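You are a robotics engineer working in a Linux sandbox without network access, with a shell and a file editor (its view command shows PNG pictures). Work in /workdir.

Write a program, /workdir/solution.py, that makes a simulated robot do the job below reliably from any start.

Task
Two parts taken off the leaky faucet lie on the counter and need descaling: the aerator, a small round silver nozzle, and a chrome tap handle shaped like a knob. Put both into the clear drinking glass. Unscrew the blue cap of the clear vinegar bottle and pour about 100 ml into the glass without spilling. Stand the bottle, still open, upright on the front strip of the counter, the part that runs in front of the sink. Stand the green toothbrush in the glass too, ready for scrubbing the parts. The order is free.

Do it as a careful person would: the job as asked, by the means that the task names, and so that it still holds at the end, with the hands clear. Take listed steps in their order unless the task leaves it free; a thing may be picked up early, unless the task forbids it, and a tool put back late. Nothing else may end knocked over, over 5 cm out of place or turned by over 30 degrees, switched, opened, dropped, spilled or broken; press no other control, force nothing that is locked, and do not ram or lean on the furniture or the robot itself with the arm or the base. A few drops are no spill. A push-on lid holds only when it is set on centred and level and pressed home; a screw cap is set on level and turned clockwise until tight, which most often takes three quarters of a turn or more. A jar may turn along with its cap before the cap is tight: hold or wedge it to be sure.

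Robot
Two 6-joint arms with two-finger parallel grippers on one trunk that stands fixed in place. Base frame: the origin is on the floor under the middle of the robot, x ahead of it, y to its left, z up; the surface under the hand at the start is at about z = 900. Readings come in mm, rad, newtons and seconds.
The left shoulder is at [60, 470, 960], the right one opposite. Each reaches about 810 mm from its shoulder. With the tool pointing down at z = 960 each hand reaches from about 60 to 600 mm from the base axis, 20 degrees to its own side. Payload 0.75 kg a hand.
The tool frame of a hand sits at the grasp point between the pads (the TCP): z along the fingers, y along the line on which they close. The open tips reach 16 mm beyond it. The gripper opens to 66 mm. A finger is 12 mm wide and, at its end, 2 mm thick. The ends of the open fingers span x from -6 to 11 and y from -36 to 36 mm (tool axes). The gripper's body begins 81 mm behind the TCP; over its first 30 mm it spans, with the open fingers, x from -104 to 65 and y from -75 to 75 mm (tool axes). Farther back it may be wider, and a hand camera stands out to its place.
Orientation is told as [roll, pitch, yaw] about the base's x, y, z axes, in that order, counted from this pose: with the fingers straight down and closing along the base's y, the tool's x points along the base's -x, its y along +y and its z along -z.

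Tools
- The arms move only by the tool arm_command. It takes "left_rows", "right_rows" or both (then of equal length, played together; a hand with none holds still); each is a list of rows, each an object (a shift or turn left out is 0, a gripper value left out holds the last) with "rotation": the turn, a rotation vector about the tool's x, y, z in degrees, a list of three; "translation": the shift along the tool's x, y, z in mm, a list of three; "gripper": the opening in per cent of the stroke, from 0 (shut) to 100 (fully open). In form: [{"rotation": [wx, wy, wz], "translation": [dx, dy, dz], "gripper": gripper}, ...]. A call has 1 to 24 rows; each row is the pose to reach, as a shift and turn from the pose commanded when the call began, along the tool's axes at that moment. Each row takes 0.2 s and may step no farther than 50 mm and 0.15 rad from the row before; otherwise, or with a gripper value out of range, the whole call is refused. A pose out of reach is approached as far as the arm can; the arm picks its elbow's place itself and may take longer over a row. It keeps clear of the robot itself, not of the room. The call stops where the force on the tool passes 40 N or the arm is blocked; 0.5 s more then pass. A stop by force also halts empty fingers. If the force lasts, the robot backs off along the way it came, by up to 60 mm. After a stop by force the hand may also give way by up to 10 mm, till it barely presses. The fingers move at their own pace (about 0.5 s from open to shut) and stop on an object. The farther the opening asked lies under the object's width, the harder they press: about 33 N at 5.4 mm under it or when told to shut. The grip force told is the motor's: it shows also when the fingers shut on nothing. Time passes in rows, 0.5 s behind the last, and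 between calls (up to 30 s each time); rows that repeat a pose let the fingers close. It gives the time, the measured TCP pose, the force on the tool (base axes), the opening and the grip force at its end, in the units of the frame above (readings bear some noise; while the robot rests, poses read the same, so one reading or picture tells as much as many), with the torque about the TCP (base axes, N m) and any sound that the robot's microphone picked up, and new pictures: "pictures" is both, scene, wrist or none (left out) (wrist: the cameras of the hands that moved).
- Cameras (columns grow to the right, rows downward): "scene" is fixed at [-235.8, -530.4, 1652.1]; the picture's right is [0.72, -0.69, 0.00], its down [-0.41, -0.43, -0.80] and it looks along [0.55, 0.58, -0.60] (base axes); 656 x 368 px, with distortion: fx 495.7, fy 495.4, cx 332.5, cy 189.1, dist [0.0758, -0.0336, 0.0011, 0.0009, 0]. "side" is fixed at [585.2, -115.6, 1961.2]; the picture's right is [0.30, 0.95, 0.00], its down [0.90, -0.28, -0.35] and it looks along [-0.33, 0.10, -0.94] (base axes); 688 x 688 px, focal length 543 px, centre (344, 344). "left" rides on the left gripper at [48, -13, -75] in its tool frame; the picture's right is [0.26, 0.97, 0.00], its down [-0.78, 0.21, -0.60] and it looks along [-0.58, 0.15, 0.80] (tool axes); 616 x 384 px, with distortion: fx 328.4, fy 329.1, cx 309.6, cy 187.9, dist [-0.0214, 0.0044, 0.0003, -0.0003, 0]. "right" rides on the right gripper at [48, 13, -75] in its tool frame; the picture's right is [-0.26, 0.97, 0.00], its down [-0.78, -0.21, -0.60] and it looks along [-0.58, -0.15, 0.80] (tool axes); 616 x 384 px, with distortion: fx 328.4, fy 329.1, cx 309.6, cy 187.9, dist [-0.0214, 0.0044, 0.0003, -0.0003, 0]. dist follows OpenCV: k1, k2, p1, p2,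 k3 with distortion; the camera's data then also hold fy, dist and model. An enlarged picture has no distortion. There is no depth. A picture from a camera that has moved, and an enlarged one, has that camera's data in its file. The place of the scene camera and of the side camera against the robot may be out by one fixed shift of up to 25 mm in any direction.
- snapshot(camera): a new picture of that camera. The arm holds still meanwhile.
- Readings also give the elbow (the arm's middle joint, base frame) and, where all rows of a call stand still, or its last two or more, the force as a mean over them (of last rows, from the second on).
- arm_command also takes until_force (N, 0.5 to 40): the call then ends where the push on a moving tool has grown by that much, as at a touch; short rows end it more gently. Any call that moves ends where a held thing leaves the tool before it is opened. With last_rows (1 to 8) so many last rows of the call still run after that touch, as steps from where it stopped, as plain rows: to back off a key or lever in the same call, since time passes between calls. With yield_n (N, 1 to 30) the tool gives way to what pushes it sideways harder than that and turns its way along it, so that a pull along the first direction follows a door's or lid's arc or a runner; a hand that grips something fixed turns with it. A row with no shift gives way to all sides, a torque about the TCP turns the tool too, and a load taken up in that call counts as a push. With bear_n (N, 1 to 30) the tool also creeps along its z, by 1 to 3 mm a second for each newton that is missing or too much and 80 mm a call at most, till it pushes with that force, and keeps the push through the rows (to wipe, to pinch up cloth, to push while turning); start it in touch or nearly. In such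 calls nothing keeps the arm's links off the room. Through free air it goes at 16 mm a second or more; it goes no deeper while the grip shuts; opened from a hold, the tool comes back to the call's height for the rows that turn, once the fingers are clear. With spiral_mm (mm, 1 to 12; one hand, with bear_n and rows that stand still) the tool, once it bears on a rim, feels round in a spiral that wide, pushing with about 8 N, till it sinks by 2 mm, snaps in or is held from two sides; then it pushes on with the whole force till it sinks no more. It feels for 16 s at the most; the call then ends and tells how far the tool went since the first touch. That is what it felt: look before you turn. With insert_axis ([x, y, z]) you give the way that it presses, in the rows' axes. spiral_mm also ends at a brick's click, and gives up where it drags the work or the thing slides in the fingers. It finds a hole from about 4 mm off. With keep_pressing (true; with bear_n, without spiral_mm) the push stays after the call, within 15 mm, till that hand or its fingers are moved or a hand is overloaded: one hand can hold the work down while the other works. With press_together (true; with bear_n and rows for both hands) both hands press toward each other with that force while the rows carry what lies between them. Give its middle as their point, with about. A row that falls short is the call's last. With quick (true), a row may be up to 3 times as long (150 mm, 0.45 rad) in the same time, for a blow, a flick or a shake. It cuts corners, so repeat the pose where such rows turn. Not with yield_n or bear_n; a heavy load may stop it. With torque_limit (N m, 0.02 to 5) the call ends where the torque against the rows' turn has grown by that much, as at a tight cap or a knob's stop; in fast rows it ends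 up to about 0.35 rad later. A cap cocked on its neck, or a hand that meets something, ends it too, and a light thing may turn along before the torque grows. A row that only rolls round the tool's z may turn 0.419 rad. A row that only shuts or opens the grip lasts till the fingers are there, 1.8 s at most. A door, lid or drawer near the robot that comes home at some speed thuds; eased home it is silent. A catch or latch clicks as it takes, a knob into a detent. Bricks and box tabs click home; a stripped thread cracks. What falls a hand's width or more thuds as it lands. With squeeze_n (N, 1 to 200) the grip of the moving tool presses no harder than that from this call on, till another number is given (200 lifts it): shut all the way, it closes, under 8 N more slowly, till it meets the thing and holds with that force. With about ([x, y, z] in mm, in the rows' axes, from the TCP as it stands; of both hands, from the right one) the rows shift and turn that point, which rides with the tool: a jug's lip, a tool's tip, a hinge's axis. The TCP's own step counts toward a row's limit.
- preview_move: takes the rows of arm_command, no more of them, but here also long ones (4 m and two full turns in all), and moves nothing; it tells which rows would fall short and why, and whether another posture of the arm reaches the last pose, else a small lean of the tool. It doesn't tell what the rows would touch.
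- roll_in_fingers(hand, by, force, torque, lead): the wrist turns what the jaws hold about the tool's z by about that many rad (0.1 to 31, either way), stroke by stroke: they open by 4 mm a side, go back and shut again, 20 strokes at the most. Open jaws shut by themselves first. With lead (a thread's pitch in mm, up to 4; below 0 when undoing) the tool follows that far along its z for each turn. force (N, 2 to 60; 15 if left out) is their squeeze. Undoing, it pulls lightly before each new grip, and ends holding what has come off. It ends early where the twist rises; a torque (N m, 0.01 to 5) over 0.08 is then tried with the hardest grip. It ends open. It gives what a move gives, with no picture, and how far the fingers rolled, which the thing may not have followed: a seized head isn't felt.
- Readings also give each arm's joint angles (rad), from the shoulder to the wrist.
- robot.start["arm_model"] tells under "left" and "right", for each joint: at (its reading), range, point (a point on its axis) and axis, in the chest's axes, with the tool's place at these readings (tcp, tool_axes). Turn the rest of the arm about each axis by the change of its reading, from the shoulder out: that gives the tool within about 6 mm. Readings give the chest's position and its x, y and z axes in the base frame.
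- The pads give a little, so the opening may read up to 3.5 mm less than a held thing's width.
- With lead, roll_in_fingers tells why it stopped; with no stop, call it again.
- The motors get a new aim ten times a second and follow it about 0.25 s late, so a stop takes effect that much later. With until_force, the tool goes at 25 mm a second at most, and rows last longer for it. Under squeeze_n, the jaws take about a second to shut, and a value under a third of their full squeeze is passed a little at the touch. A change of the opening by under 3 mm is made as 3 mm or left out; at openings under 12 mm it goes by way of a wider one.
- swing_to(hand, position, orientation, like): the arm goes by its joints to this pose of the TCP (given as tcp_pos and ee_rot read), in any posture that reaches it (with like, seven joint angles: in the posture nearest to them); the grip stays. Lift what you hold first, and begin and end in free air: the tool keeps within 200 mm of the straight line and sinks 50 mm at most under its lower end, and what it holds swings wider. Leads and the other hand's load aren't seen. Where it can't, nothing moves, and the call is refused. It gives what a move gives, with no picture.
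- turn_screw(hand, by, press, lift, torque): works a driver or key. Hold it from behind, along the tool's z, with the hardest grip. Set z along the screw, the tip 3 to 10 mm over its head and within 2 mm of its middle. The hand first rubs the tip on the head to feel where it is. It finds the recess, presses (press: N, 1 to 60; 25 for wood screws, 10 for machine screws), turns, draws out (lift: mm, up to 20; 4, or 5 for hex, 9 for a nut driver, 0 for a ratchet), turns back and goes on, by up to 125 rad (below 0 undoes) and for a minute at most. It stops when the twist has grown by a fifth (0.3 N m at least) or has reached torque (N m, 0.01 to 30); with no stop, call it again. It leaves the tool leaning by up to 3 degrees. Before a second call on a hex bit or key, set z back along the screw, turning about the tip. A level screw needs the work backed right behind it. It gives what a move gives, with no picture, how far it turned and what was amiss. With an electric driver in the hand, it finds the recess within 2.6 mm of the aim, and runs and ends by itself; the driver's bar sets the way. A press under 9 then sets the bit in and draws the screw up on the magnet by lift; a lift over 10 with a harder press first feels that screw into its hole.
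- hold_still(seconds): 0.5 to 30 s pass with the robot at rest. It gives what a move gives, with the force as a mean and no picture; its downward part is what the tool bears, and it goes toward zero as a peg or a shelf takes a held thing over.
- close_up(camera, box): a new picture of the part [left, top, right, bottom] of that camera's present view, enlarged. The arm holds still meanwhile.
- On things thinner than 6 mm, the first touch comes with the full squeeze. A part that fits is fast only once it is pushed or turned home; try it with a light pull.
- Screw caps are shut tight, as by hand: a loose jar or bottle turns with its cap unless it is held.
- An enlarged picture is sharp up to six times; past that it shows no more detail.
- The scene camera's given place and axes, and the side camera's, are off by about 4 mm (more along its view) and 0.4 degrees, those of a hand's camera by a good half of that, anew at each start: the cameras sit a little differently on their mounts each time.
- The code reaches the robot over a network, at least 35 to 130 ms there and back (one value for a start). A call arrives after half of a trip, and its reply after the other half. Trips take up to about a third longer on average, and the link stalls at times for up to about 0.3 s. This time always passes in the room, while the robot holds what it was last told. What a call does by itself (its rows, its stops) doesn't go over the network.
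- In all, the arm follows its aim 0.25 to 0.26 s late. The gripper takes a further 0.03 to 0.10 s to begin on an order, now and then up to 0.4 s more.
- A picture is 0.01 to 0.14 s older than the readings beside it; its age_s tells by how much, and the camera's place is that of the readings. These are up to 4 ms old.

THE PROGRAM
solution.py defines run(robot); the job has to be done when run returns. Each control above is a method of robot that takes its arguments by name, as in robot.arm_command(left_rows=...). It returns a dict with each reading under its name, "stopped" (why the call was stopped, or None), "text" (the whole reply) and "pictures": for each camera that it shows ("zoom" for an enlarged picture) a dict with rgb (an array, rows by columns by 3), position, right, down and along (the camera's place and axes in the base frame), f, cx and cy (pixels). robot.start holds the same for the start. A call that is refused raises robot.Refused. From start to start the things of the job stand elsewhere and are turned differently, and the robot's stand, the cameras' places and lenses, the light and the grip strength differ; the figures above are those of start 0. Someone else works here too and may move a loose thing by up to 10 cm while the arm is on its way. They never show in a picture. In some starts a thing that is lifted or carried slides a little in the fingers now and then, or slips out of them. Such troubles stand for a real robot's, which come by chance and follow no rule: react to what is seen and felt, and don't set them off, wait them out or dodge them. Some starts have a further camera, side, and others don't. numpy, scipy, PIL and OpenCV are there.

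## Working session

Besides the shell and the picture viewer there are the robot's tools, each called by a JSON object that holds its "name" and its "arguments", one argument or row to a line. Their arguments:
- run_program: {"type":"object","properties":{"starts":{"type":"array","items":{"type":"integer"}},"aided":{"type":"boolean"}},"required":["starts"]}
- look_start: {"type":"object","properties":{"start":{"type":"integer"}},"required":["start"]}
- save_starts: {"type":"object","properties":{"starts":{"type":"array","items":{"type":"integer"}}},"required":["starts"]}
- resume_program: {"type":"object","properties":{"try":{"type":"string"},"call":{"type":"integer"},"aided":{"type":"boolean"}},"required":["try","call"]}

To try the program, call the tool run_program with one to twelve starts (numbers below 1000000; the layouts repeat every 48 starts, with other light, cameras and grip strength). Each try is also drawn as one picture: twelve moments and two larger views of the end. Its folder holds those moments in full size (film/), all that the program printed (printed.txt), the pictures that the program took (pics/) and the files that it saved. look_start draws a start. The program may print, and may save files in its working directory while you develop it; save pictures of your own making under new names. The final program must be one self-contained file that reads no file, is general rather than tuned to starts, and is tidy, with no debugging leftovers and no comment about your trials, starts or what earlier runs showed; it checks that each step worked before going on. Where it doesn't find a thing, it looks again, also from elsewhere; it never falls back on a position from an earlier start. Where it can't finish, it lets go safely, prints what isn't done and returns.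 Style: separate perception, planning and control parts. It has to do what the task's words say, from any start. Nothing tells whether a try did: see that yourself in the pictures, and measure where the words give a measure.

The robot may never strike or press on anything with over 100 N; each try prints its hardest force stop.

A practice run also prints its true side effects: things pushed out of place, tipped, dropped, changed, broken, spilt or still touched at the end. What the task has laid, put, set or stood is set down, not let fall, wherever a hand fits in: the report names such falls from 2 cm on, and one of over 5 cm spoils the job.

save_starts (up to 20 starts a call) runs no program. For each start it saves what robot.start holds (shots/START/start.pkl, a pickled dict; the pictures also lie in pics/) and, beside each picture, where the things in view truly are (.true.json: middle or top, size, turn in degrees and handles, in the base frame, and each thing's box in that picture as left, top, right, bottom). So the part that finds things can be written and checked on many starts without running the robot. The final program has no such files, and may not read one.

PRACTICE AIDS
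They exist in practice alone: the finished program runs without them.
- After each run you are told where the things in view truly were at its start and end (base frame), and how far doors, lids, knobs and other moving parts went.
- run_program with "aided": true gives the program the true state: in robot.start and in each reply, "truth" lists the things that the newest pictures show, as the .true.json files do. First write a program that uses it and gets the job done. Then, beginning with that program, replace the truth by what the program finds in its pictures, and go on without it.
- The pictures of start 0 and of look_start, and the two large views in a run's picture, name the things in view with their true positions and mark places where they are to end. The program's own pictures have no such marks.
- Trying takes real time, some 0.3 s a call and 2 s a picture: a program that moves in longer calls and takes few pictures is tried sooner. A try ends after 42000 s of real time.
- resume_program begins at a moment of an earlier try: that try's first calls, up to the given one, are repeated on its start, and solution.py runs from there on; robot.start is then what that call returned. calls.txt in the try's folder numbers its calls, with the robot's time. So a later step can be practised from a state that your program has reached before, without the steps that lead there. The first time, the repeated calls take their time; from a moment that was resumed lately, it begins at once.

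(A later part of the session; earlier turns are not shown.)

```bash
cd /workdir && sed -n 170,520p src/f_job.py
```

```text
                    self.vouched[kind] = max(arm.clock for arm in self.arms) + 75
                return
        raise DeadEnd(f"the {kind} is nowhere to be seen")

    def locate(self, kind):
        if kind not in self.scene.things:
            self.search(kind)

    def sight(self, arm, kind):
        """Take a close look at the thing; gives how it has moved from where it was believed, or None if it is gone."""
        before = self.scene.things[kind]
        arm.trim()
        if self.scene.refine(kind, arm.zoom(self.scene.landmark(kind), LOOK_SIZE[kind])):
            return self.scene.things[kind] @ inv(before)
        return np.eye(4) if arm.clock < self.vouched.get(kind, 0) else None

    # Picking and placing

    def home_in(self, arm, kind, way):
        """Go along the way but for its last pose, correcting it by looks at the thing; gives the way, or None if it moved."""
        self.reach(arm, way[0])
        for index in range(len(way) - 1):
            if index:
                arm.glide(way[index], 12)
            if index < 2:
                moved = self.sight(arm, kind)
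                if moved is None or norm(place(moved @ way[-1] - way[-1])) > 12:
                    arm.glide(way[0])
                    if moved is None:
                        self.search(kind)
                    return None
                way = moved @ way
        return way

    def take(self, kind):
        """Pick the thing up, unless it turns out to have moved."""
        self.locate(kind)
        arm, grasp, held = need(self.planner.grasp(kind), f"take the {kind}")
        self.park(self.planner.other(arm))
        arm.grip(GAPE[kind])
        way = self.home_in(arm, kind, approach(held, grasp))
        if way is None:
            return
        arm.trim()
        if kind in ("aerator", "toothbrush"):
            arm.land(way[-1])
        else:
            arm.glide(way[-1], 6)
        arm.grip(0)
        arm.held = held
        arm.check_hold()
        del self.scene.things[kind]
        for stage in lifting(arm.chain, kind, arm.chain.tool(arm.goal)):
            arm.glide(stage, 8)
        arm.check_hold()

    def take_or_make_room(self, kind):
        try:
            self.take(kind)
        except NoRoom:
            blocker = self.planner.blocker(kind)
            if blocker is None:
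                raise
            self.take(blocker)
            self.leave(blocker)

    def put(self, arm, pose):
        kind, held = arm.held.kind, arm.held
        self.reach(arm, raised(pose, LIFT[kind]))
        arm.check_hold()
        arm.land(pose)
        pose = shift(place(arm.pose) - place(pose)) @ pose
        thing = pose @ held.pose
        self.scene.things[kind] = standing(place(thing), azimuth(thing[:3, 0]))
        arm.release(GAPE[kind])
        for stage in departure(held, pose)[1:]:
            arm.glide(stage, 8)
        if kind == "bottle" and self.sight(arm, kind) is None:
            self.search(kind)

    def hand_over(self, giver, pose):
        """Pass the toothbrush from hand to hand."""
        taker = self.planner.other(giver)
        self.reach(giver, pose)
        taker.grip(50)
        self.reach(taker, approach(RECEIVED, receiving(taker, giver.pose @ giver.held.pose))[0])
        self.sight_brush(giver, taker)
        for stage in approach(RECEIVED, receiving(taker, giver.pose @ giver.held.pose))[2:]:
            taker.glide(stage, 8)
        taker.trim()
        taker.grip(0)
        taker.held = RECEIVED
        taker.check_hold()
        giver.release(GAPE["toothbrush"])
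        giver.glide(departure(RECEIVED, pose)[1], 8)
        taker.check_hold()

    @staticmethod
    def sight_brush(holder, watcher):
        """Correct how the toothbrush sits in the holder's hand, by the other hand's camera; gives how far its tail was off."""
        holder.trim()
        before = holder.held.pose
        held, fit = fit_brush(watcher.zoom(place(holder.pose @ before), 85), holder.pose, before)
        if fit < 0.4:
            raise Setback("the toothbrush is not to be seen in the hand")
        holder.held = Held("toothbrush", held)
        return norm(carry(held, TAIL) - carry(before, TAIL))

    def fetch(self, kind):
        """The arm that holds the thing such that it can use it; the thing is passed on if need be."""
        for other in {arm.held.kind for arm in self.arms if arm.held} - {kind}:
            self.leave(other)
        self.locate("glass")
        for _ in range(7):
            arm = next((arm for arm in self.arms if arm.holds(kind)), None)
            if arm is None:
                self.take_or_make_room(kind)
                continue
            direct = self.planner.use(arm, arm.held)
            passed = self.planner.pass_on(arm, arm.held) if direct.merit < -15 else NO_OPTION
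            if passed.merit > direct.merit:
                self.park(self.planner.other(arm))
                (self.hand_over if kind == "toothbrush" else self.put)(arm, passed.pose)
            elif direct.pose is None:
                self.leave(kind)
            else:
                return arm
        raise Setback(f"the {kind} could not be taken")

    def watch(self, arm, way, height):
        """Take the arm to the start of its way and the other hand's camera to the glass; tells whether the glass is there."""
        watcher, glass = self.planner.other(arm), self.scene.things["glass"]
        self.park(watcher)
        watcher.grip(OPEN)
        self.reach(arm, way[0])
        self.go(watcher, self.planner.viewpoint(watcher, height, arm.chain.solve(way)))
        moved = self.sight(watcher, "glass")
        if moved is None:
            self.search("glass")
        return moved is not None and norm(place(moved @ glass - glass)) < 12

    def bring(self, kind, height):
        """Hold the thing over the glass, with the other hand watching; gives the arm and its way into the glass."""
        for _ in range(4):
            arm = self.fetch(kind)
            glass, way = self.scene.things["glass"], insertion(arm.held, self.planner.use(arm, arm.held).pose)
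            if self.watch(arm, np.array([way[0], *between(*way, 45)]), height):
                arm.check_hold()
                return arm, self.scene.things["glass"] @ inv(glass) @ way
        raise Setback("the glass does not stay in its place")

    # The steps

    def uncap(self):
        holder = self.fetch("bottle")
        turner = self.planner.other(holder)
        self.park(turner)
        self.reach(holder, need(self.planner.station(holder, holder.held), "open the bottle"))
        holder.trim()
        turner.grip(GAPE["cap"])
        self.reach(turner, self.planner.cap_grasp(turner, holder.pose @ holder.held.pose) @ shift(-UP * 55))
        for back in (25, 0):
            turner.trim()
            holder.held = sight_bottle(holder, turner, BLUE_LID)
            grasp = self.planner.cap_grasp(turner, holder.pose @ holder.held.pose)
            turner.glide(grasp @ shift(-UP * 25), 10)
        for stroke in range(4):
            turner.screw(grasp @ shift(-UP * (25 if stroke == 0 else 0)), 2.4)
            turner.glide(grasp @ spin(2, 2.4), 6)
            turner.trim()
            turner.grip(0)
            turner.held = Held("cap", shift(UP * 18) @ spin(1, np.pi))
            turner.check_hold()
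            turner.screw(grasp @ shift(-UP * 2.5), -2.6)
            if self.comes_off(holder, turner):
                self.scene.capped = False
                turner.glide(turner.chain.tool(turner.goal) @ shift(-UP * 35), 8)
                turner.check_hold()
                return
            turner.glide(grasp @ shift(-UP * 2.5) @ spin(2, -2.6), 5)
            turner.release(GAPE["cap"])
        raise Setback("the cap does not come off")

    @staticmethod
    def comes_off(holder, turner):
        """Pull lightly at the cap, and tell whether it leaves the bottle."""
        holder.wait(0.5)
        before = norm(place(turner.pose - holder.pose))
        turner.glide(turner.chain.tool(turner.goal) @ shift(-UP * 14), 4)
        holder.wait(0.5)
        return norm(place(turner.pose - holder.pose)) - before > 8

    def leave(self, kind):
        """Set the thing down for good, if a hand holds it."""
        for arm in self.arms:
            if arm.holds(kind):
                self.park(self.planner.other(arm))
                self.put(arm, need(self.planner.rest(arm, arm.held), f"set the {kind} down"))

    def line_up(self):
        """Bring the open bottle over the glass, with the other hand's camera watching both."""
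        for _ in range(4):
            arm = self.fetch("bottle")
            pour = Pour(self.scene, arm, self.planner.other(arm), *self.planner.pour(arm, arm.held).pose)
            if self.watch(arm, pour.pose(POUR_TILTS), 105):
                return pour
        raise Setback("the glass does not stay in its place")

    def pour(self):
        if self.scene.capped:
            raise Setback("the bottle is still shut")
        pour = self.line_up()
        try:
            pour.dose()
        finally:
            pour.right()

    def drop(self, kind):
        """Reach into the glass with the part, as deep as the fingers go, and let go of it."""
        arm, (above, inside) = self.bring(kind, 105)
        watcher, glass = self.planner.other(arm), self.scene.things["glass"]
        arm.glide(above)
        arm.trim()
        before = watcher.zoom(place(glass) + UP * 50, 70)
        arm.glide(inside, 6)
        arm.check_hold()
        if norm(arm.miss) > 8:
            raise Setback(f"the {kind} does not go into the glass")
        arm.release(arm.width + 9)
        arm.glide(above, 8)
        arm.wait(2)
        view = watcher.zoom(place(glass) + UP * 50, 70)
        if area_in(view, changes(view, before), glass, 50) < 25:
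            raise Setback(f"the {kind} is not to be seen in the glass")

    def offer_brush(self):
        """Hold the toothbrush upright over the glass, and see how it sits in the hand; gives the arm."""
        for _ in range(4):
            arm = self.bring("toothbrush", 135)[0]
            if self.sight_brush(arm, self.planner.other(arm)) < 15:
                return arm
        raise Setback("the toothbrush cannot be lined up with the glass")

    @staticmethod
    def probe(arm, pose):
        """Lower the toothbrush toward the pose till it meets something; gives how far its tail is then over the glass's floor."""
        arm.glide(raised(pose, OVER_PARTS), 6)
        arm.trim()
        arm.sink(OVER_PARTS + 16, 4)
        return carry(arm.pose @ arm.held.pose, TAIL)[0, 2] - GLASS_FLOOR

    def stand_brush(self):
        """Feel along the glass's wall for a gap beside the parts, and let go of the toothbrush there."""
        arm = self.offer_brush()
        watcher, glass = self.planner.other(arm), self.scene.things["glass"]
        tail = carry(arm.pose @ arm.held.pose, TAIL)[0]
        middle = shift(place(glass) + UP * (GLASS_FLOOR - COUNTER) - tail) @ arm.pose
        arm.glide(raised(middle, 115), 8)
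        arm.trim()
        arm.glide(raised(middle, OVER_PARTS), 6)
        gaps = []
        for angle in deg([0, 180, 90, 270, 45, 225, 135, 315]):
            pose = shift(heading(facing(middle) + angle) * (24.5 - 2.5 * abs(np.sin(angle)))) @ middle
            gaps.append((self.probe(arm, pose), pose))
            if gaps[-1][0] < 17:
                break
            arm.glide(raised(pose, OVER_PARTS), 6)
        else:
            if self.probe(arm, min(gaps, key=lambda gap: gap[0])[1]) > 32:
                raise Setback("the toothbrush finds no gap beside the parts")
        arm.relax()
        arm.release(arm.width + 12)
        arm.release(GAPE["toothbrush"])
        arm.glide(arm.chain.tool(arm.goal) @ shift(-UP * 55), 5)
        arm.wait(2)
        view = watcher.zoom(place(glass) + UP * 75, 90)
        if area_in(view, view.tint(1) > 0.1, glass, 110) < 80:
            raise Setback("the toothbrush is not to be seen in the glass")

    # Setbacks

    def recover(self):
        """Open hands that have no proper hold, and draw the arms back from whatever they are near."""
        for arm in self.arms:
            with suppress(Setback):
                arm.wait(1)
                if arm.held and (not arm.has_hold() or arm.holds("cap") and self.scene.capped):
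                    arm.release(max(arm.width + 9, WIDTH[arm.held.kind][1]))
                elif not arm.held and arm.width < 20:
                    arm.release(GAPE["toothbrush"])
                for _ in range(6):
                    if self.planner.room(arm).clearance(arm.goal) > MARGIN:
                        break
                    pose = arm.chain.tool(arm.goal)
                    arm.glide(raised(pose, 25) if arm.held else pose @ shift(-UP * 25), 8)

    def attempt(self, step, *things):
        """Do the step, beginning it anew after a setback; tells whether it got done."""
        for _ in range(6):
            try:
                step(*things)
                return True
            except Exception as setback:    # whatever went wrong, the hands must not be left in the midst of it
                print(f"Setback: {setback}.")
                self.recover()
                if isinstance(setback, DeadEnd):
                    break
        return False

    def let_down(self, arm):
        """Lower what the hand holds onto the counter right under it, and let go."""
        if arm.held:
            kind, (x, _, z) = arm.held.kind, place(arm.pose)
            if not (40 < x - self.scene.edge < 230 and arm.sink(z - COUNTER, 6)):
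                raise Setback(f"the {kind} is not over the counter")
            arm.relax()
            arm.release(GAPE[kind])

    def clear_hands(self):
        """Set down what the hands hold; tells whether they are then empty."""
        for arm in self.arms:
            if arm.held and not self.attempt(self.leave, arm.held.kind):
                self.attempt(self.let_down, arm)
        return not any(arm.held for arm in self.arms)

    def withdraw(self):
        for arm in self.arms:
            self.park(arm)


def run(robot):
    job, undone = Job(robot), []
    if not job.attempt(job.survey):
        print("Nothing is done: the things on the counter were not found.")
        return
    able = True
    for task, *step in (("unscrewing the cap", job.uncap), ("setting the cap down", job.leave, "cap"),
                        ("pouring the vinegar", job.pour), ("standing the bottle in front of the sink", job.leave, "bottle"),
                        ("putting the aerator into the glass", job.drop, "aerator"),
                        ("putting the tap handle into the glass", job.drop, "knob"),
                        ("standing the toothbrush in the glass", job.stand_brush)):
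        if not (able and job.attempt(*step)):
            undone.append(task)
            able = able and job.clear_hands()
    job.attempt(job.withdraw)
    print("Not done: " + "; ".join(undone) + "." if undone else "The job is done.")
```

```bash
cd /workdir && ls runs/ | tail -20; ls runs/034_start26 runs/034_start26/film; cat runs/034_start26/printed.txt; wc -l runs/034_start26/calls.txt; cat stub.py devrun.py; cat lg
```

```text
032_start13
032_start15
032_start6
032_start62
032_start66
032_start67
032_start71
032_start8
033_start13
033_start16
033_start17
033_start20
033_start21
033_start22
033_start24
033_start25
033_start66
033_start67
034_start26
034_start69
runs/034_start26:
calls.txt
film
film.png
pics
printed.txt
solution.py

runs/034_start26/film:
00_0s.png
01_26s.png
02_51s.png
03_95s.png
04_119s.png
05_158s.png
06_200s.png
07_251s.png
08_312s.png
09_433s.png
10_536s.png
11_649s.png
The glass holds about 108 ml.
Setback: the right arm stopped: stopped (right hand): the held thing left the tool; the commanded pose is now the measured one.
Setback: the knob is nowhere to be seen.
Not done: putting the tap handle into the glass.
533 runs/034_start26/calls.txt
import sys; sys.path.insert(0,'/workdir')
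import devrun
def run(robot): devrun.go(robot)
import sys; sys.path.insert(0,'/workdir')
from spy import *; import importlib.util
def instrument(*a):
    ns={}; exec(open('/workdir/tracer.py').read(),ns); return ns['instrument'](*a)
def go(robot,old=None,upto=0,extra=''):
    r=Spy(robot,load(old) if old else None,upto); ns=module(extra=open('/workdir/'+extra).read() if extra else ''); out=open('log.txt','w'); instrument(ns,out,r)
    said=[]; ns['print']=lambda t:(said.append(t),ns['say']('PRINT',t))
    try: ns['run'](r)
    except End: pass
    except Exception: traceback.print_exc(file=out); print(traceback.format_exc()[-600:])
    finally: r.save(); print(' | '.join([t.replace('Setback: ','')[:70] for t in said[:-1]][:4]+[str(len(said))]+said[-1:]))
    return ns
#!/bin/bash
# lg RUN [from-pattern] [to-pattern] : compact log
f=$(ls -d /workdir/runs/$1* | head -1)/log.txt
sed -n "/${2:-survey}/,/${3:-NOEND}/p" $f | grep -v "#[0-9]* \(swing\|trim\|follow\|grip\|sink\|look_over\|bring\|line_up\|dose\|right\)" | python3 -c "
import sys,re
o=[];p=[];last='';ring=''
for l in sys.stdin:
    l=l.rstrip()
    m=re.search(r'liquid_in .*-> \((\S+) (\S+)\)',l)
    if m: last='%.0f/%.0f'%(float(m[1]),1000*float(m[2])); continue
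    m=re.search(r'find_ring .* (\S+)\)',l)
    if m: ring=' ring '+m[1]; continue
    m=re.search(r'look .*tilt (\S+)',l)
    if m: p.append(m[1]+':'+last); continue
    if p: print('   ',' '.join(p[-12:])); p=[]
    print(l.replace(' yaw 0','').replace('(   ) ','').replace(' arr','')[:130]+ring); ring=''
if p: print('   ',' '.join(p[-12:]))"
```

```bash
cd /workdir && sed -n 370,440p runs/034_start26/calls.txt | cut -c1-200; ls runs/034_start26/pics | tail -70 | tr '\n' ' '
```

```text
370 452.4 s hold_still
371 452.5 s snapshot
372 454.0 s swing_to
373 455.5 s hold_still
374 455.6 s snapshot
375 456.8 s swing_to
376 458.2 s hold_still
377 458.3 s snapshot
378 462.5 s swing_to
379 463.9 s hold_still
380 464.0 s snapshot
381 465.6 s swing_to
382 467.0 s hold_still
383 467.1 s snapshot
384 471.4 s swing_to
385 472.8 s hold_still
386 473.0 s snapshot
387 474.5 s swing_to
388 475.9 s hold_still
389 475.9 s snapshot
390 477.5 s swing_to
391 478.9 s hold_still
392 479.0 s snapshot
393 480.8 s swing_to
394 482.1 s hold_still
395 482.2 s snapshot
396 483.7 s swing_to
397 485.1 s hold_still
398 485.2 s snapshot
399 486.5 s swing_to
400 487.8 s hold_still
401 487.9 s snapshot
402 493.5 s swing_to
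403 494.9 s hold_still
404 494.9 s snapshot
405 496.5 s swing_to
406 497.9 s hold_still
407 498.0 s snapshot
408 502.3 s swing_to
409 503.7 s hold_still
410 503.8 s snapshot
411 505.3 s swing_to
412 506.7 s hold_still
413 506.8 s snapshot
414 508.4 s swing_to
415 509.7 s hold_still
416 509.8 s snapshot
417 511.6 s swing_to
418 513.0 s hold_still
419 513.1 s snapshot
420 514.6 s swing_to
421 516.0 s hold_still
422 516.0 s snapshot
423 517.2 s swing_to
424 518.6 s hold_still
425 518.7 s snapshot
426 522.9 s swing_to
427 524.2 s hold_still
428 524.3 s snapshot
429 525.9 s swing_to
430 527.3 s hold_still
431 527.4 s snapshot
432 531.8 s swing_to
433 533.1 s hold_still
434 533.2 s snapshot
435 534.7 s swing_to
436 536.1 s hold_still
437 536.2 s snapshot
438 537.8 s swing_to
439 539.1 s hold_still
440 539.2 s snapshot
402_left.json 402_left.png 405_left.json 405_left.png 408_left.json 408_left.png 411_left.json 411_left.png 414_left.json 414_left.png 418_left.json 418_left.png 421_right.json 421_right.png 424_right.json 424_right.png 427_right.json 427_right.png 430_right.json 430_right.png 433_right.json 433_right.png 437_right.json 437_right.png 440_right.json 440_right.png 443_right.json 443_right.png 446_left.json 446_left.png 449_left.json 449_left.png 452_left.json 452_left.png 455_left.json 455_left.png 459_left.json 459_left.png 462_left.json 462_left.png 465_left.json 465_left.png 468_left.json 468_left.png 471_right.json 471_right.png 474_right.json 474_right.png 477_right.json 477_right.png 481_right.json 481_right.png 484_right.json 484_right.png 487_right.json 487_right.png 490_right.json 490_right.png 493_right.json 493_right.png 499_zoom.json 499_zoom.png 504_zoom.json 504_zoom.png 535_zoom.json 535_zoom.png 539_zoom.json 539_zoom.png 576_zoom.json 576_zoom.png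 
```

View /workdir/runs/034_start26/film.png

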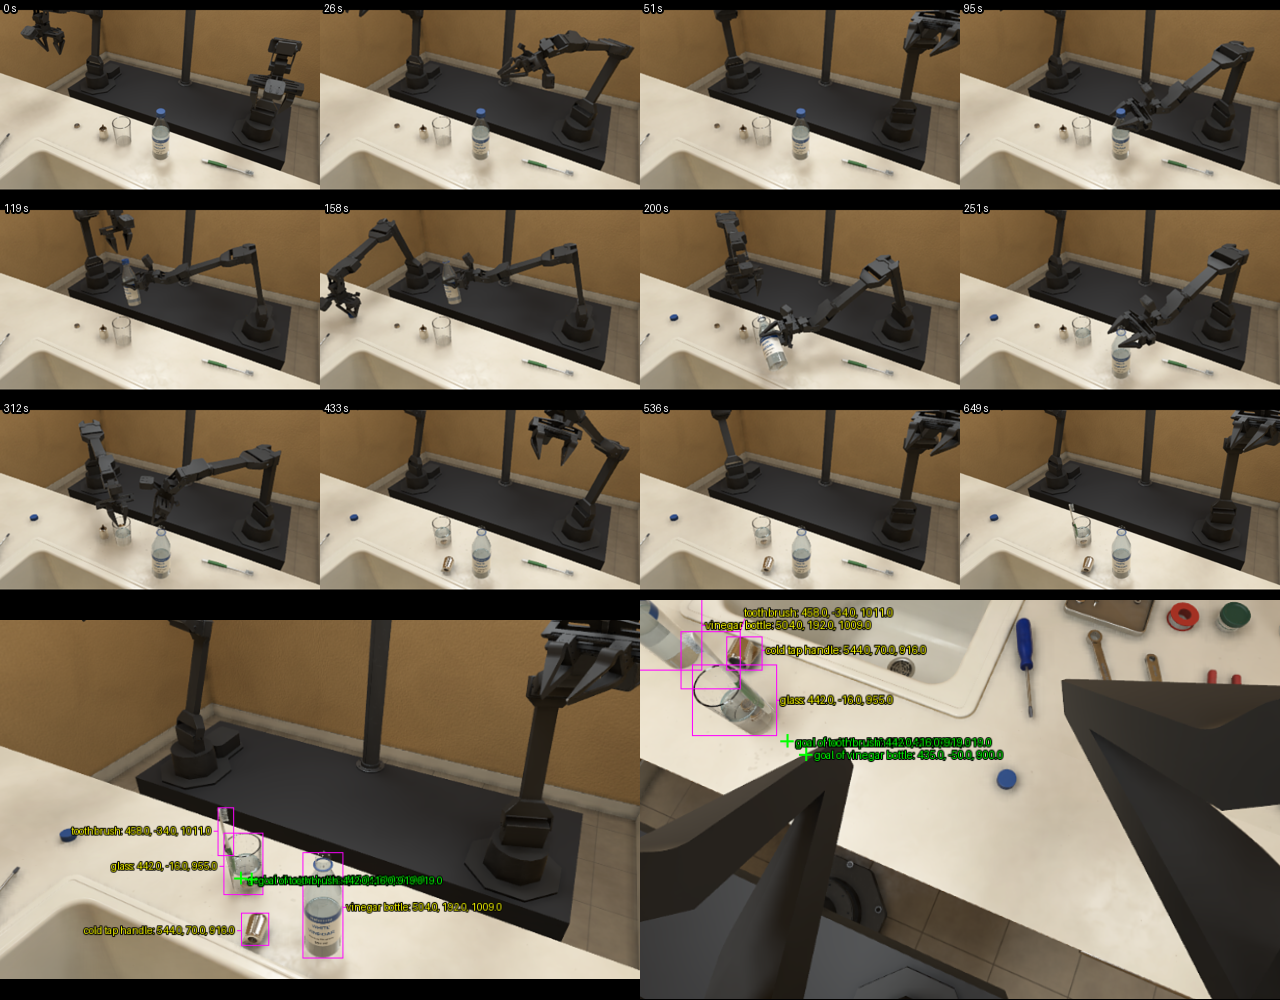

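```bash
cd /workdir && sed -n 295,345p runs/034_start26/calls.txt | cut -c1-200; cat spy.py rp.py tracer.py pics.py; ls runs/034_start26/pics | grep png | tr '\n' ' ' | cut -c1-2500
```

```text
295 355.7 s hold_still
296 356.9 s arm_command
297 357.9 s hold_still
298 360.5 s swing_to
299 361.9 s hold_still
300 366.1 s swing_to
301 367.5 s hold_still
302 367.5 s snapshot
303 369.1 s swing_to
304 370.5 s hold_still
305 370.6 s snapshot
306 372.4 s swing_to
307 373.8 s hold_still
308 373.9 s snapshot
309 378.3 s swing_to
310 379.7 s hold_still
311 379.8 s snapshot
312 381.3 s swing_to
313 382.6 s hold_still
314 382.7 s snapshot
315 384.3 s swing_to
316 385.7 s hold_still
317 385.8 s snapshot
318 387.5 s swing_to
319 388.9 s hold_still
320 389.2 s snapshot
321 390.6 s swing_to
322 392.0 s hold_still
323 392.1 s snapshot
324 393.2 s swing_to
325 394.6 s hold_still
326 394.7 s snapshot
327 398.8 s swing_to
328 400.2 s hold_still
329 400.3 s snapshot
330 402.0 s swing_to
331 403.4 s hold_still
332 403.5 s snapshot
333 405.3 s swing_to
334 406.7 s hold_still
335 406.8 s snapshot
336 411.2 s swing_to
337 412.6 s hold_still
338 412.7 s snapshot
339 414.1 s swing_to
340 415.6 s hold_still
341 415.6 s snapshot
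342 417.2 s swing_to
343 418.6 s hold_still
344 418.7 s snapshot
345 420.5 s swing_to
"""dev: logs every call of a run, and replays logged calls"""
import pickle,time,builtins,traceback,glob,os,numpy as np
np.set_printoptions(precision=1,suppress=True,linewidth=170)
def source(parts='*'):
    return ''.join(open(f).read() for f in sorted(glob.glob('/workdir/src/%s_*.py'%parts)))
def module(parts='*',extra=''):
    ns={'__name__':'sol'}; path='/tmp/sol_%d.py'%os.getpid(); open(path,'w').write(source(parts)+extra); exec(compile(open(path).read(),path,'exec'),ns); return ns
class End(BaseException): pass
class Spy:
    def __init__(s,robot,old=None,upto=0):
        s.robot=robot; s.old=old; s.upto=upto; s.start=old[0]['reply'] if old else robot.start; s.log=[dict(name='start',args={},reply=s.start)]
        s.Refused=robot.Refused if robot else type('Refused',(Exception,),{}); s.calls=0
    def __getattr__(s,name):
        def call(**k):
            n=len(s.log)
            if s.old and s.calls<s.upto:
                if n>=len(s.old): raise End()
                e=s.old[n]
                if e['name']!=name: print('replay differs at',n,e['name'],name); raise End()
                r=e['reply']
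            elif s.robot is None: raise End()
            else:
                try: r=getattr(s.robot,name)(**k)
                except s.Refused as err: r=str(err)
            s.log.append(dict(name=name,args=k,reply=r)); s.calls+=1
            if isinstance(r,str): raise s.Refused(r)
            return r
        return call
    def save(s): pickle.dump(s.log,open('log.pkl','wb'))
def load(run): return pickle.load(open(f'/workdir/runs/{run}/log.pkl','rb'))
"""replay a logged run up to a call; gives ns, job"""
from spy import *; from sheet import *
import devrun,io
def replay(run,upto,extra=''):
    run=sorted(glob.glob('/workdir/runs/'+run+'*'))[0].split('/')[-1]
    L=load(run); r=Spy(None,L,upto); ns=module(extra=extra); jobs=[]
    J=ns['Job']; init=J.__init__
    def i2(s,robot): init(s,robot); jobs.append(s)
    J.__init__=i2
    views=[]; V=ns['View']; vi=V.__init__
    def v2(s,*a): vi(s,*a); s.call=r.calls; s.state=[(x.q.copy(),x.goal.copy(),x.held,x.width) for x in jobs[0].arms]; s.things=dict(jobs[0].scene.things); views.append(s)
    V.__init__=v2
    try: ns['run'](r)
    except End: pass
    return ns,jobs[0],{v.call:v for v in views},L
def dots(view,pts,img=None,col=(255,0,0),r=1):
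    import cv2
    img=view.rgb.copy() if img is None else img
    for p in view.project(pts): cv2.circle(img,tuple(np.round(p).astype(int).tolist()),r,col,-1)
    return img
"""dev: wraps the program's methods so that they log"""
import functools,time,numpy as np
def instrument(ns,out,spy=None):
    depth=[0]
    def say(*a): print(' '*depth[0]+' '.join(map(str,a)),file=out,flush=True)
    ns['say']=say
    def short(x):
        if isinstance(x,np.ndarray):
            if x.shape==(4,4): return 'P%s'%x[:3,3].round(0).astype(int).tolist()
            if x.shape==(6,): return 'q%s'%np.degrees(x).round().astype(int).tolist()
            if x.size<=4: return str(x.round(2).tolist())
            return 'arr'
        if isinstance(x,(float,np.floating)): return '%.3g'%x
        if hasattr(x,'hand') and isinstance(x.hand,str): return x.hand[0].upper()
        if isinstance(x,(tuple,list)): return '('+' '.join(map(short,x[:4]))+')'
        if isinstance(x,(str,int,bool,np.bool_)) or x is None: return str(x)
        return ''
    def wrap(f,name,enter,after=None):
        @functools.wraps(f)
        def g(*a,**k):
            head=name+' '+' '.join(filter(None,map(short,a)))
            if enter: say('#%d'%(spy.calls if spy else 0),head)
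            depth[0]+=1
            try: r=f(*a,**k)
            except Exception as e:
                depth[0]-=1; say('!!',name,type(e).__name__,e); raise
            depth[0]-=1
            if not enter: say('#%d'%(spy.calls if spy else 0),head,'->',short(r) if r is not None else '',after(*a) if after else '')
            return r
        return g
    def patch(cls,names,enter,after=None):
        for n in names.split():
            if n not in ns[cls].__dict__: continue
            raw=ns[cls].__dict__[n]; st=isinstance(raw,staticmethod)
            g=wrap(raw.__func__ if st else raw,n,enter,after); setattr(ns[cls],n,staticmethod(g) if st else g)
    patch('Job','survey look_over search take put hand_over bring uncap leave pour drop stand_brush recover bout line_up offer_brush clear_hands withdraw',True)
    patch('Job','comes_off probe watch',False)
    patch('Arm','follow swing trim grip sink',False,lambda a,*r:'t=%.0f miss %s w=%.1f'%(a.clock,a.miss.round(1).tolist(),a.width))
    patch('Scene','find refine',False,lambda s,k,*r:short(s.things.get(k))+(' yaw %.0f'%np.degrees(ns['azimuth'](s.things[k][:3,0])) if k in s.things else ''))
    patch('Pour','dose bout right',True)
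    patch('Pour','look',False,lambda p:'tilt %.1f true %.1f t=%.1f'%(np.degrees(p.tilt),np.degrees(np.arccos((p.arm.pose@p.arm.held.pose)[2,2])),p.arm.clock))
    for n in('fit_blue','liquid_in','fit_brush','area_in'): ns[n]=wrap(ns[n],n,False)
"""pics.py RUN cols H call call ... : sheet of the pictures taken at those calls (log numbering)"""
import sys; from spy import *; from sheet import *
run=sorted(glob.glob('/workdir/runs/'+sys.argv[1]+'*'))[0].split('/')[-1]; L=load(run)
have=[i for i,e in enumerate(L) if e['name'] in('snapshot','close_up') and not isinstance(e['reply'],str)]
ns=[]
for a in sys.argv[4:]:
    if ':' in a: lo,hi,*st=a.split(':'); ns+=[i for i in have if int(lo)<=i<=int(hi or 1e9)][::int(st[0]) if st else 1]
    else: ns.append(min(have,key=lambda i:abs(i-int(a))))
sheet([text(list(L[n]['reply']['pictures'].values())[0]['rgb'],n,26,s=.9) for n in ns],int(sys.argv[2]),H=int(sys.argv[3]))
000_left.png 000_right.png 000_scene.png 000_side.png 008_left.png 012_left.png 015_left.png 019_left.png 022_left.png 026_left.png 029_left.png 033_left.png 036_left.png 040_right.png 043_right.png 047_right.png 051_right.png 054_right.png 058_right.png 061_right.png 065_right.png 068_right.png 079_zoom.png 085_zoom.png 110_zoom.png 115_zoom.png 158_zoom.png 162_zoom.png 164_zoom.png 166_zoom.png 168_zoom.png 170_zoom.png 172_zoom.png 174_zoom.png 176_zoom.png 178_zoom.png 180_zoom.png 183_zoom.png 185_zoom.png 187_zoom.png 189_zoom.png 191_zoom.png 193_zoom.png 195_zoom.png 197_zoom.png 199_zoom.png 201_zoom.png 203_zoom.png 205_zoom.png 208_zoom.png 210_zoom.png 212_zoom.png 216_zoom.png 243_zoom.png 255_zoom.png 260_zoom.png 290_zoom.png 292_zoom.png 299_zoom.png 311_zoom.png 316_zoom.png 339_left.png 342_left.png 345_left.png 348_left.png 351_left.png 355_left.png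 358_left.png 361_left.png 364_left.png 367_right.png 370_right.png 374_right.png 377_right.png 380_right.png 383_right.png 386_right.png 389_right.png 392_right.png 396_left.png 399_left.png 402_left.png 405_left.png 408_left.png 411_left.png 414_left.png 418_left.png 421_right.png 424_right.png 427_right.png 430_right.png 433_right.png 437_right.png 440_right.png 443_right.png 446_left.png 449_left.png 452_left.png 455_left.png 459_left.png 462_left.png 465_left.png 468_left.png 471_right.png 474_right.png 477_right.png 481_right.png 484_right.png 487_right.png 490_right.png 493_right.png 499_zoom.png 504_zoom.png 535_zoom.png 539_zoom.png 576_zoom.png 
```

```bash
cd /workdir && cp stub.py solution.py && cp -r src src_old4 && df -h /workdir | tail -1 && du -sh runs
```

```text
/dev/vda        252G  7.3G   74G   9% /
5.4G	runs
```

{"name": "run_program", "arguments": {
  "starts": [26,28,29,30,31,33,34,36]
}}

```text
start 26: the program ran to its end; ended at 478 s after 395 calls; force stops 0; side effects: none; picture: runs/035_start26/film.png
truly, at the start (base frame, mm): aerator middle [456.0, -256.0, 905.0], turned -82.0 degrees; glass middle [442.0, -16.0, 955.0], turned -175.0 degrees; cold tap handle middle [450.0, -111.0, 924.0], turned -135.0 degrees; vinegar bottle middle [431.0, 152.0, 1009.0], turned 107.0 degrees; counter front strip top [435.0, -50.0, 900.0], turned -90.0 degrees; toothbrush middle [375.0, 401.0, 908.0], turned 97.0 degrees; vinegar bottle cap middle [431.0, 152.0, 1113.0], turned 107.0 degrees; scrubbing brush middle [610.0, 519.0, 942.0], turned -87.0 degrees
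truly, at the end (base frame, mm): aerator middle [447.0, -5.0, 928.0], turned -45.0 degrees; glass middle [442.0, -16.0, 955.0], turned -175.0 degrees; cold tap handle middle [441.0, -17.0, 949.0], turned -139.0 degrees; vinegar bottle middle [505.0, 190.0, 1009.0], turned 110.0 degrees; counter front strip top [435.0, -50.0, 900.0], turned -90.0 degrees; toothbrush middle [458.0, -34.0, 1011.0], turned -35.0 degrees
truly, parts that move: right unit drawer slides from 0 (shut) to 495 (open) mm: 0 at the start, 0 to 0 on the way, 0 at the end; right sink cupboard door turns from 0 (shut) to 100 (open) degrees: 0 at the start, 0 to 0 on the way, 0 at the end; top left unit drawer slides from 0 (shut) to 495 (open) mm: 0 at the start, 0 to 0 on the way, 0 at the end; second left unit drawer slides from 0 (shut) to 495 (open) mm: 0 at the start, 0 to 0 on the way, 0 at the end
The glass holds about 102 ml. | 2 | The job is done.

start 28: the program ran to its end; ended at 592 s after 476 calls; force stops 0; side effects: none; picture: runs/035_start28/film.png
truly, at the start (base frame, mm): aerator middle [535.0, -253.0, 905.0], turned -124.0 degrees; glass middle [405.0, 2.0, 955.0], turned -110.0 degrees; cold tap handle middle [398.0, -137.0, 924.0], turned 116.0 degrees; vinegar bottle middle [427.0, 100.0, 1009.0], turned -81.0 degrees; counter front strip top [435.0, -50.0, 900.0], turned -90.0 degrees; toothbrush middle [529.0, 180.0, 908.0], turned 75.0 degrees; scrubbing brush middle [610.0, 437.0, 942.0], turned -87.0 degrees; vinegar bottle cap middle [427.0, 100.0, 1113.0], turned -81.0 degrees
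truly, at the end (base frame, mm): aerator middle [416.0, 14.0, 921.0], turned -90.0 degrees; glass middle [405.0, 2.0, 955.0], turned -110.0 degrees; cold tap handle middle [400.0, 0.0, 947.0], turned 71.0 degrees; vinegar bottle middle [410.0, 118.0, 1009.0], turned -36.0 degrees; counter front strip top [435.0, -50.0, 900.0], turned -90.0 degrees; toothbrush middle [402.0, 10.0, 1019.0], turned -147.0 degrees
truly, parts that move: right unit drawer slides from 0 (shut) to 495 (open) mm: 0 at the start, 0 to 0 on the way, 0 at the end
The glass holds about 101 ml. | the left arm stopped: stopped in row 5 (left hand): the held thing lef | 3 | The job is done.

start 29: the program ran to its end; ended at 495 s after 403 calls; force stops 0; side effects: none; picture: runs/035_start29/film.png
truly, at the start (base frame, mm): aerator middle [474.0, -66.0, 905.0], turned -177.0 degrees; glass middle [388.0, -86.0, 955.0], turned -72.0 degrees; cold tap handle middle [414.0, -227.0, 924.0], turned 85.0 degrees; vinegar bottle middle [489.0, 69.0, 1009.0], turned -14.0 degrees; counter front strip top [435.0, -50.0, 900.0], turned -90.0 degrees; toothbrush middle [479.0, 447.0, 908.0], turned -101.0 degrees; scrubbing brush middle [610.0, 504.0, 942.0], turned -87.0 degrees; vinegar bottle cap middle [489.0, 69.0, 1113.0], turned -14.0 degrees
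truly, at the end (base frame, mm): aerator middle [400.0, -76.0, 921.0], turned 130.0 degrees; glass middle [388.0, -87.0, 955.0], turned -72.0 degrees; cold tap handle middle [384.0, -86.0, 947.0], turned 59.0 degrees; vinegar bottle middle [505.0, 125.0, 1009.0], turned -9.0 degrees; counter front strip top [435.0, -50.0, 900.0], turned -90.0 degrees; toothbrush middle [412.0, -82.0, 1007.0], turned 60.0 degrees
truly, parts that move: right unit drawer slides from 0 (shut) to 495 (open) mm: 0 at the start, 0 to 0 on the way, 0 at the end; top left unit drawer slides from 0 (shut) to 495 (open) mm: 0 at the start, 0 to 0 on the way, 0 at the end; second left unit drawer slides from 0 (shut) to 495 (open) mm: 0 at the start, 0 to 0 on the way, 0 at the end
The glass holds about 98 ml. | 2 | The job is done.

start 30: the program ran to its end; ended at 551 s after 447 calls; force stops 0; side effects: none; picture: runs/035_start30/film.png
truly, at the start (base frame, mm): aerator middle [442.0, -133.0, 905.0], turned -163.0 degrees; glass middle [493.0, -63.0, 955.0], turned -168.0 degrees; cold tap handle middle [529.0, -226.0, 924.0], turned -33.0 degrees; vinegar bottle middle [525.0, 109.0, 1009.0], turned 116.0 degrees; counter front strip top [485.0, -100.0, 900.0], turned -90.0 degrees; toothbrush middle [482.0, 175.0, 908.0], turned 1.0 degrees; scrubbing brush middle [660.0, 447.0, 942.0], turned -87.0 degrees; vinegar bottle cap middle [525.0, 109.0, 1113.0], turned 116.0 degrees
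truly, at the end (base frame, mm): aerator middle [506.0, -71.0, 921.0], turned -166.0 degrees; glass middle [493.0, -63.0, 955.0], turned -168.0 degrees; cold tap handle middle [500.0, -59.0, 945.0], turned 37.0 degrees; vinegar bottle middle [556.0, 48.0, 1009.0], turned 114.0 degrees; counter front strip top [485.0, -100.0, 900.0], turned -90.0 degrees; toothbrush middle [492.0, -87.0, 1009.0], turned -41.0 degrees
truly, parts that move: right unit drawer slides from 0 (shut) to 495 (open) mm: 0 at the start, 0 to 0 on the way, 0 at the end; spout outlet turns from 0 (shut) to 0 (open) degrees: 0 at the start, 0 to 0 on the way, 0 at the end; left sink cupboard door turns from 0 (shut) to 100 (open) degrees: 0 at the start, 0 to 0 on the way, 0 at the end
The glass holds about 114 ml. | 2 | The job is done.

start 31: the program ran to its end; ended at 466 s after 388 calls; force stops 0; side effects: none; picture: runs/035_start31/film.png
truly, at the start (base frame, mm): aerator middle [396.0, -326.0, 905.0], turned 43.0 degrees; glass middle [440.0, -61.0, 955.0], turned 10.0 degrees; cold tap handle middle [291.0, -189.0, 924.0], turned -102.0 degrees; vinegar bottle middle [429.0, 116.0, 1009.0], turned -53.0 degrees; counter front strip top [385.0, -100.0, 900.0], turned -90.0 degrees; toothbrush middle [415.0, 341.0, 908.0], turned 66.0 degrees; scrubbing brush middle [560.0, 441.0, 942.0], turned -87.0 degrees; vinegar bottle cap middle [429.0, 116.0, 1113.0], turned -53.0 degrees
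truly, at the end (base frame, mm): aerator middle [453.0, -52.0, 921.0], turned 72.0 degrees; glass middle [440.0, -61.0, 955.0], turned 10.0 degrees; cold tap handle middle [439.0, -61.0, 944.0], turned -96.0 degrees; vinegar bottle middle [453.0, 139.0, 1009.0], turned -49.0 degrees; counter front strip top [385.0, -100.0, 900.0], turned -90.0 degrees; toothbrush middle [457.0, -78.0, 1011.0], turned -55.0 degrees
truly, parts that move: right unit drawer slides from 0 (shut) to 495 (open) mm: 0 at the start, 0 to 0 on the way, 0 at the end; right sink cupboard door turns from 0 (shut) to 100 (open) degrees: 0 at the start, 0 to 0 on the way, 0 at the end; top left unit drawer slides from 0 (shut) to 495 (open) mm: 0 at the start, 0 to 0 on the way, 0 at the end; second left unit drawer slides from 0 (shut) to 495 (open) mm: 0 at the start, 0 to 0 on the way, 0 at the end
The glass holds about 95 ml. | 2 | The job is done.

start 33: the program ran to its end; ended at 507 s after 406 calls; force stops 0; side effects: none; picture: runs/035_start33/film.png
truly, at the start (base frame, mm): aerator middle [452.0, -241.0, 905.0], turned -58.0 degrees; glass middle [455.0, -108.0, 955.0], turned 136.0 degrees; cold tap handle middle [559.0, -205.0, 924.0], turned -99.0 degrees; vinegar bottle middle [485.0, 38.0, 1009.0], turned -7.0 degrees; counter front strip top [435.0, -150.0, 900.0], turned -90.0 degrees; toothbrush middle [493.0, 201.0, 908.0], turned 64.0 degrees; scrubbing brush middle [610.0, 419.0, 942.0], turned -87.0 degrees
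truly, at the end (base frame, mm): aerator middle [467.0, -99.0, 921.0], turned -46.0 degrees; glass middle [455.0, -108.0, 955.0], turned 136.0 degrees; cold tap handle middle [455.0, -110.0, 944.0], turned -87.0 degrees; vinegar bottle middle [507.0, 31.0, 1009.0], turned -6.0 degrees; counter front strip top [435.0, -150.0, 900.0], turned -90.0 degrees; toothbrush middle [472.0, -126.0, 1011.0], turned -36.0 degrees
truly, parts that move: top left unit drawer slides from 0 (shut) to 495 (open) mm: 0 at the start, 0 to 0 on the way, 0 at the end
The glass holds about 99 ml. | 2 | The job is done.

start 34: the program ran to its end; ended at 455 s after 392 calls; force stops 0; side effects: none; picture: runs/035_start34/film.png
truly, at the start (base frame, mm): aerator middle [278.0, -210.0, 905.0], turned -159.0 degrees; glass middle [456.0, -50.0, 955.0], turned 143.0 degrees; cold tap handle middle [313.0, -290.0, 924.0], turned -48.0 degrees; vinegar bottle middle [398.0, 190.0, 1009.0], turned 175.0 degrees; counter front strip top [385.0, 0.0, 900.0], turned -90.0 degrees; toothbrush middle [302.0, 176.0, 908.0], turned -111.0 degrees; vinegar bottle cap middle [398.0, 190.0, 1113.0], turned 175.0 degrees; scrubbing brush middle [509.0, 453.0, 942.0], turned -87.0 degrees
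truly, at the end (base frame, mm): aerator middle [467.0, -40.0, 921.0], turned -171.0 degrees; glass middle [456.0, -50.0, 955.0], turned 143.0 degrees; cold tap handle middle [456.0, -51.0, 944.0], turned -139.0 degrees; vinegar bottle middle [455.0, 180.0, 1009.0], turned 179.0 degrees; counter front strip top [385.0, 0.0, 900.0], turned -90.0 degrees; toothbrush middle [467.0, -69.0, 1011.0], turned -20.0 degrees
truly, parts that move: right unit drawer slides from 0 (shut) to 495 (open) mm: 0 at the start, 0 to 0 on the way, 0 at the end; spout outlet turns from 0 (shut) to 0 (open) degrees: 0 at the start, 0 to 0 on the way, 0 at the end; swing spout turns from -60 (shut) to 60 (open) degrees: 17 at the start, 17 to 17 on the way, 17 at the end; right sink cupboard door turns from 0 (shut) to 100 (open) degrees: 0 at the start, 0 to 0 on the way, 0 at the end; left sink cupboard door turns from 0 (shut) to 100 (open) degrees: 0 at the start, 0 to 0 on the way, 0 at the end
The glass holds about 104 ml. | 2 | The job is done.

start 36: the program ran to its end; ended at 599 s after 499 calls; force stops 0; side effects: none; picture: runs/035_start36/film.png
truly, at the start (base frame, mm): aerator middle [385.0, -157.0, 905.0], turned -9.0 degrees; glass middle [490.0, -94.0, 955.0], turned -174.0 degrees; cold tap handle middle [414.0, -301.0, 924.0], turned -79.0 degrees; vinegar bottle middle [397.0, 27.0, 1009.0], turned -113.0 degrees; counter front strip top [385.0, -100.0, 900.0], turned -90.0 degrees; toothbrush middle [421.0, 355.0, 908.0], turned -150.0 degrees; scrubbing brush middle [560.0, 429.0, 942.0], turned -87.0 degrees
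truly, at the end (base frame, mm): aerator middle [503.0, -85.0, 921.0], turned -50.0 degrees; glass middle [490.0, -94.0, 955.0], turned -174.0 degrees; cold tap handle middle [486.0, -94.0, 946.0], turned 40.0 degrees; vinegar bottle middle [302.0, -66.0, 1009.0], turned -111.0 degrees; counter front strip top [385.0, -100.0, 900.0], turned -90.0 degrees; toothbrush middle [497.0, -101.0, 1010.0], turned 131.0 degrees
truly, parts that move: spout outlet turns from 0 (shut) to 0 (open) degrees: 0 at the start, 0 to 0 on the way, 0 at the end; swing spout turns from -60 (shut) to 60 (open) degrees: 17 at the start, 17 to 17 on the way, 17 at the end
The glass holds about 107 ml. | the right hand has no hold on the aerator. | 3 | The job is done.
```

```bash
cd /workdir && ls && cat solution.py | head -5 && cat x2.py | head -40; cat sheet.py; cat runs/034_start26/pics/351_left.json; sed -n 280,296p runs/034_start26/calls.txt | tr '\n' ';'
```

```text
__pycache__
build.py
cal.py
cal022.pkl
data
dev.py
dev2.py
dev3.py
devrun.py
dump.py
dv.py
ed.py
exp1.py
exp2.py
fit0.py
forces.py
grid.py
ja.py
kin.py
layouts.pkl
leads.py
lg
lm.pkl
lm.py
marks.pkl
mont.py
o0.txt
o1.txt
opt_survey.py
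pics
pics.py
plot.py
pv.py
reach.py
rp.py
runs
sheet.py
shots
solution.py
spy.py
src
src_old1
src_old2
src_old3
src_old4
st.py
start0
stub.py
summ.py
summ2.py
sv.py
t1.py
t_cal.py
t_cal2.py
t_cal3.py
t_cal4.py
t_cal5.py
t_chain.py
t_d.py
t_g.py
t_gauge.py
t_l.py
t_learn.py
t_parts.py
t_plan.py
t_sink.py
tags.py
tracer.py
truecal.pkl
v
x1.py
x2.py
import sys; sys.path.insert(0,'/workdir')
import devrun
def run(robot): devrun.go(robot)
import sys; sys.path.insert(0,'/workdir')
from spy import *; import types
def go(robot,old,hand):
    ns=module(); globals().update({k:v for k,v in ns.items() if not k.startswith('__') and k not in('run',)})
    L=load(old); r=Spy(robot); r.start=L[0]['reply']
    a=Arm(r,hand); a.read(robot.start); a.held=Held('bottle',np.eye(4)); a.goal=a.aim=a.q
    rep=r.swing_to(hand=hand,position=list(robot.start[hand+'_tcp_pos']),orientation=list(robot.start[hand+'_ee_rot']),like=list(robot.start[hand+'_joint angles'])); a.read(rep)
    T=a.pose; tw=a.chain.toward(place(T)); S=a.chain.shoulder
    def at(rad,z): return shift(S*[1,1,0]+heading(tw)*rad+UP*z)@attitude(tw,np.pi/2)
    def tr(f,*x):
        try: f(*x)
        except Setback as e: print('  stop',str(e)[:60])
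    tr(a.glide,at(600,1230))
    for rad in (640,680,700,715,730,745):
        tr(a.glide,at(rad,1190)); q0=a.q.copy()
        for k in range(2):
            aim=a.aim.copy(); aim[1]=a.q[1]-deg(6.5); tr(a.send,[(a.aim+aim)/2,aim,aim]); rep=r.log[-1]['reply']
            print(rad,'span %.0f moved %.2f lead %.2f'%(a.chain.stretch(a.q),np.degrees(a.q-q0)[1],np.degrees(a.aim-a.q)[1]),'F',rep[hand+'_wrist_force'],'z %.0f'%place(a.pose)[2])
        a.goal=a.q
    r.save()
import cv2,numpy as np
def sheet(ims,cols,path='/workdir/v/a.png',H=None,rgb=True):
    ims=[np.clip(i,0,255).astype(np.uint8) for i in ims]; ims=[np.dstack([i]*3) if i.ndim==2 else i for i in ims]
    if H: ims=[cv2.resize(i,(int(i.shape[1]*H/i.shape[0]),H),interpolation=cv2.INTER_AREA if i.shape[0]>H else cv2.INTER_CUBIC) for i in ims]
    h=max(i.shape[0] for i in ims); w=max(i.shape[1] for i in ims); out=np.zeros((h*((len(ims)-1)//cols+1),w*cols,3),np.uint8)
    for k,i in enumerate(ims): out[k//cols*h:k//cols*h+i.shape[0],k%cols*w:k%cols*w+i.shape[1]]=i
    cv2.imwrite(path,out[...,::-1] if rgb else out)
def text(im,t,y=12,col=(255,0,0),s=.4):
    im=np.ascontiguousarray(np.clip(im,0,255).astype(np.uint8)); im=np.dstack([im]*3) if im.ndim==2 else im.copy(); cv2.putText(im,str(t),(2,y),0,s,col); return im
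{"position": [200.5, 316.1, 1519.2], "right": [-0.7148, -0.6374, -0.2876], "down": [-0.4439, 0.7313, -0.5177], "along": [0.5403, -0.2425, -0.8057], "f": 328.4, "cx": 309.6, "cy": 187.9, "fy": 329.1, "dist": [-0.0214, 0.0044, 0.0003, -0.0003, 0], "model": "radial", "age_s": 0.041}280 338.0 s arm_command;281 338.1 s close_up;282 339.1 s arm_command;283 340.1 s arm_command;284 341.1 s arm_command;285 342.1 s arm_command;286 343.9 s arm_command;287 345.6 s arm_command;288 346.4 s arm_command;289 348.2 s arm_command;290 349.3 s arm_command;291 350.5 s swing_to;292 351.9 s hold_still;293 352.5 s swing_to;294 354.1 s hold_still;295 355.7 s hold_still;296 356.9 s arm_command;
```

```bash
cd /workdir && ./lg 035_start28 "drop knob" "withdraw" | head -70; ./lg 035_start36 "drop aerator" "drop knob" | head -50
```

```text
#258 drop knob
  #258 take knob
   #266 refine knob -> True P[399, -141, 900] yaw 110
   #268 refine knob -> True P[399, -140, 900] yaw 110
   #287 refine glass -> True P[406, -1, 900]
  #287 watch R 105 -> True
 #296 area_in P[406, -1, 900] 50 -> 2.08e+03
#296 stand_brush
 #296 offer_brush
   #296 take toothbrush
    #307 refine toothbrush -> True P[517, 145, 900] yaw 75
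    #312 refine toothbrush -> True P[517, 145, 900] yaw 75
    !! follow Setback the left arm stopped: stopped in row 5 (left hand): the held thing left the tool; the commanded pose is now 
   !! take Setback the left arm stopped: stopped in row 5 (left hand): the held thing left the tool; the commanded pose is now the
  !! bring Setback the left arm stopped: stopped in row 5 (left hand): the held thing left the tool; the commanded pose is now the
 !! offer_brush Setback the left arm stopped: stopped in row 5 (left hand): the held thing left the tool; the commanded pose is no
!! stand_brush Setback the left arm stopped: stopped in row 5 (left hand): the held thing left the tool; the commanded pose is now
PRINT Setback: the left arm stopped: stopped in row 5 (left hand): the held thing left the tool; the commanded pose is now the mea
#322 recover
#326 stand_brush
 #326 offer_brush
   #326 take toothbrush
    #326 search toothbrush
     #380 find toothbrush -> True P[520, 141, 900] yaw 80
    #386 refine toothbrush -> True P[519, 141, 900] yaw 79
    #388 refine toothbrush -> True P[519, 141, 900] yaw 79
   #401 hand_over L P[353, -25, 1108]
    #417 fit_brush P[352, -25, 1108] P[-2, 1, 20] -> (P[-7, 0, 17] 0.869)
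    #437 refine glass -> True P[406, -1, 900]
   #437 watch R 135 -> True
  #441 fit_brush P[407, -2, 1185] P[75, 0, 4] -> (P[75, 0, 10] 0.968)
 #464 probe R P[413, 10, 1049] -> 13.4
 #472 area_in P[406, -1, 900] 110 -> 590
#472 withdraw
#216 drop aerator
  #216 take aerator
   #225 refine aerator -> True P[384, -158, 900]
   #230 refine aerator -> True P[384, -158, 900]
  !! take Setback the right hand has no hold on the aerator
 !! bring Setback the right hand has no hold on the aerator
!! drop Setback the right hand has no hold on the aerator
PRINT Setback: the right hand has no hold on the aerator.
#244 recover
#250 drop aerator
  #250 take aerator
   #257 refine aerator -> False P[384, -158, 900]
   #258 search aerator
    #314 find aerator -> True P[325, -141, 900]
  #314 take aerator
   #318 refine aerator -> True P[325, -139, 900]
   #323 refine aerator -> True P[325, -139, 900]
   #347 refine glass -> True P[490, -95, 900]
  #347 watch R 105 -> True
 #355 area_in P[490, -95, 900] 50 -> 1.09e+03
#355 drop knob
```

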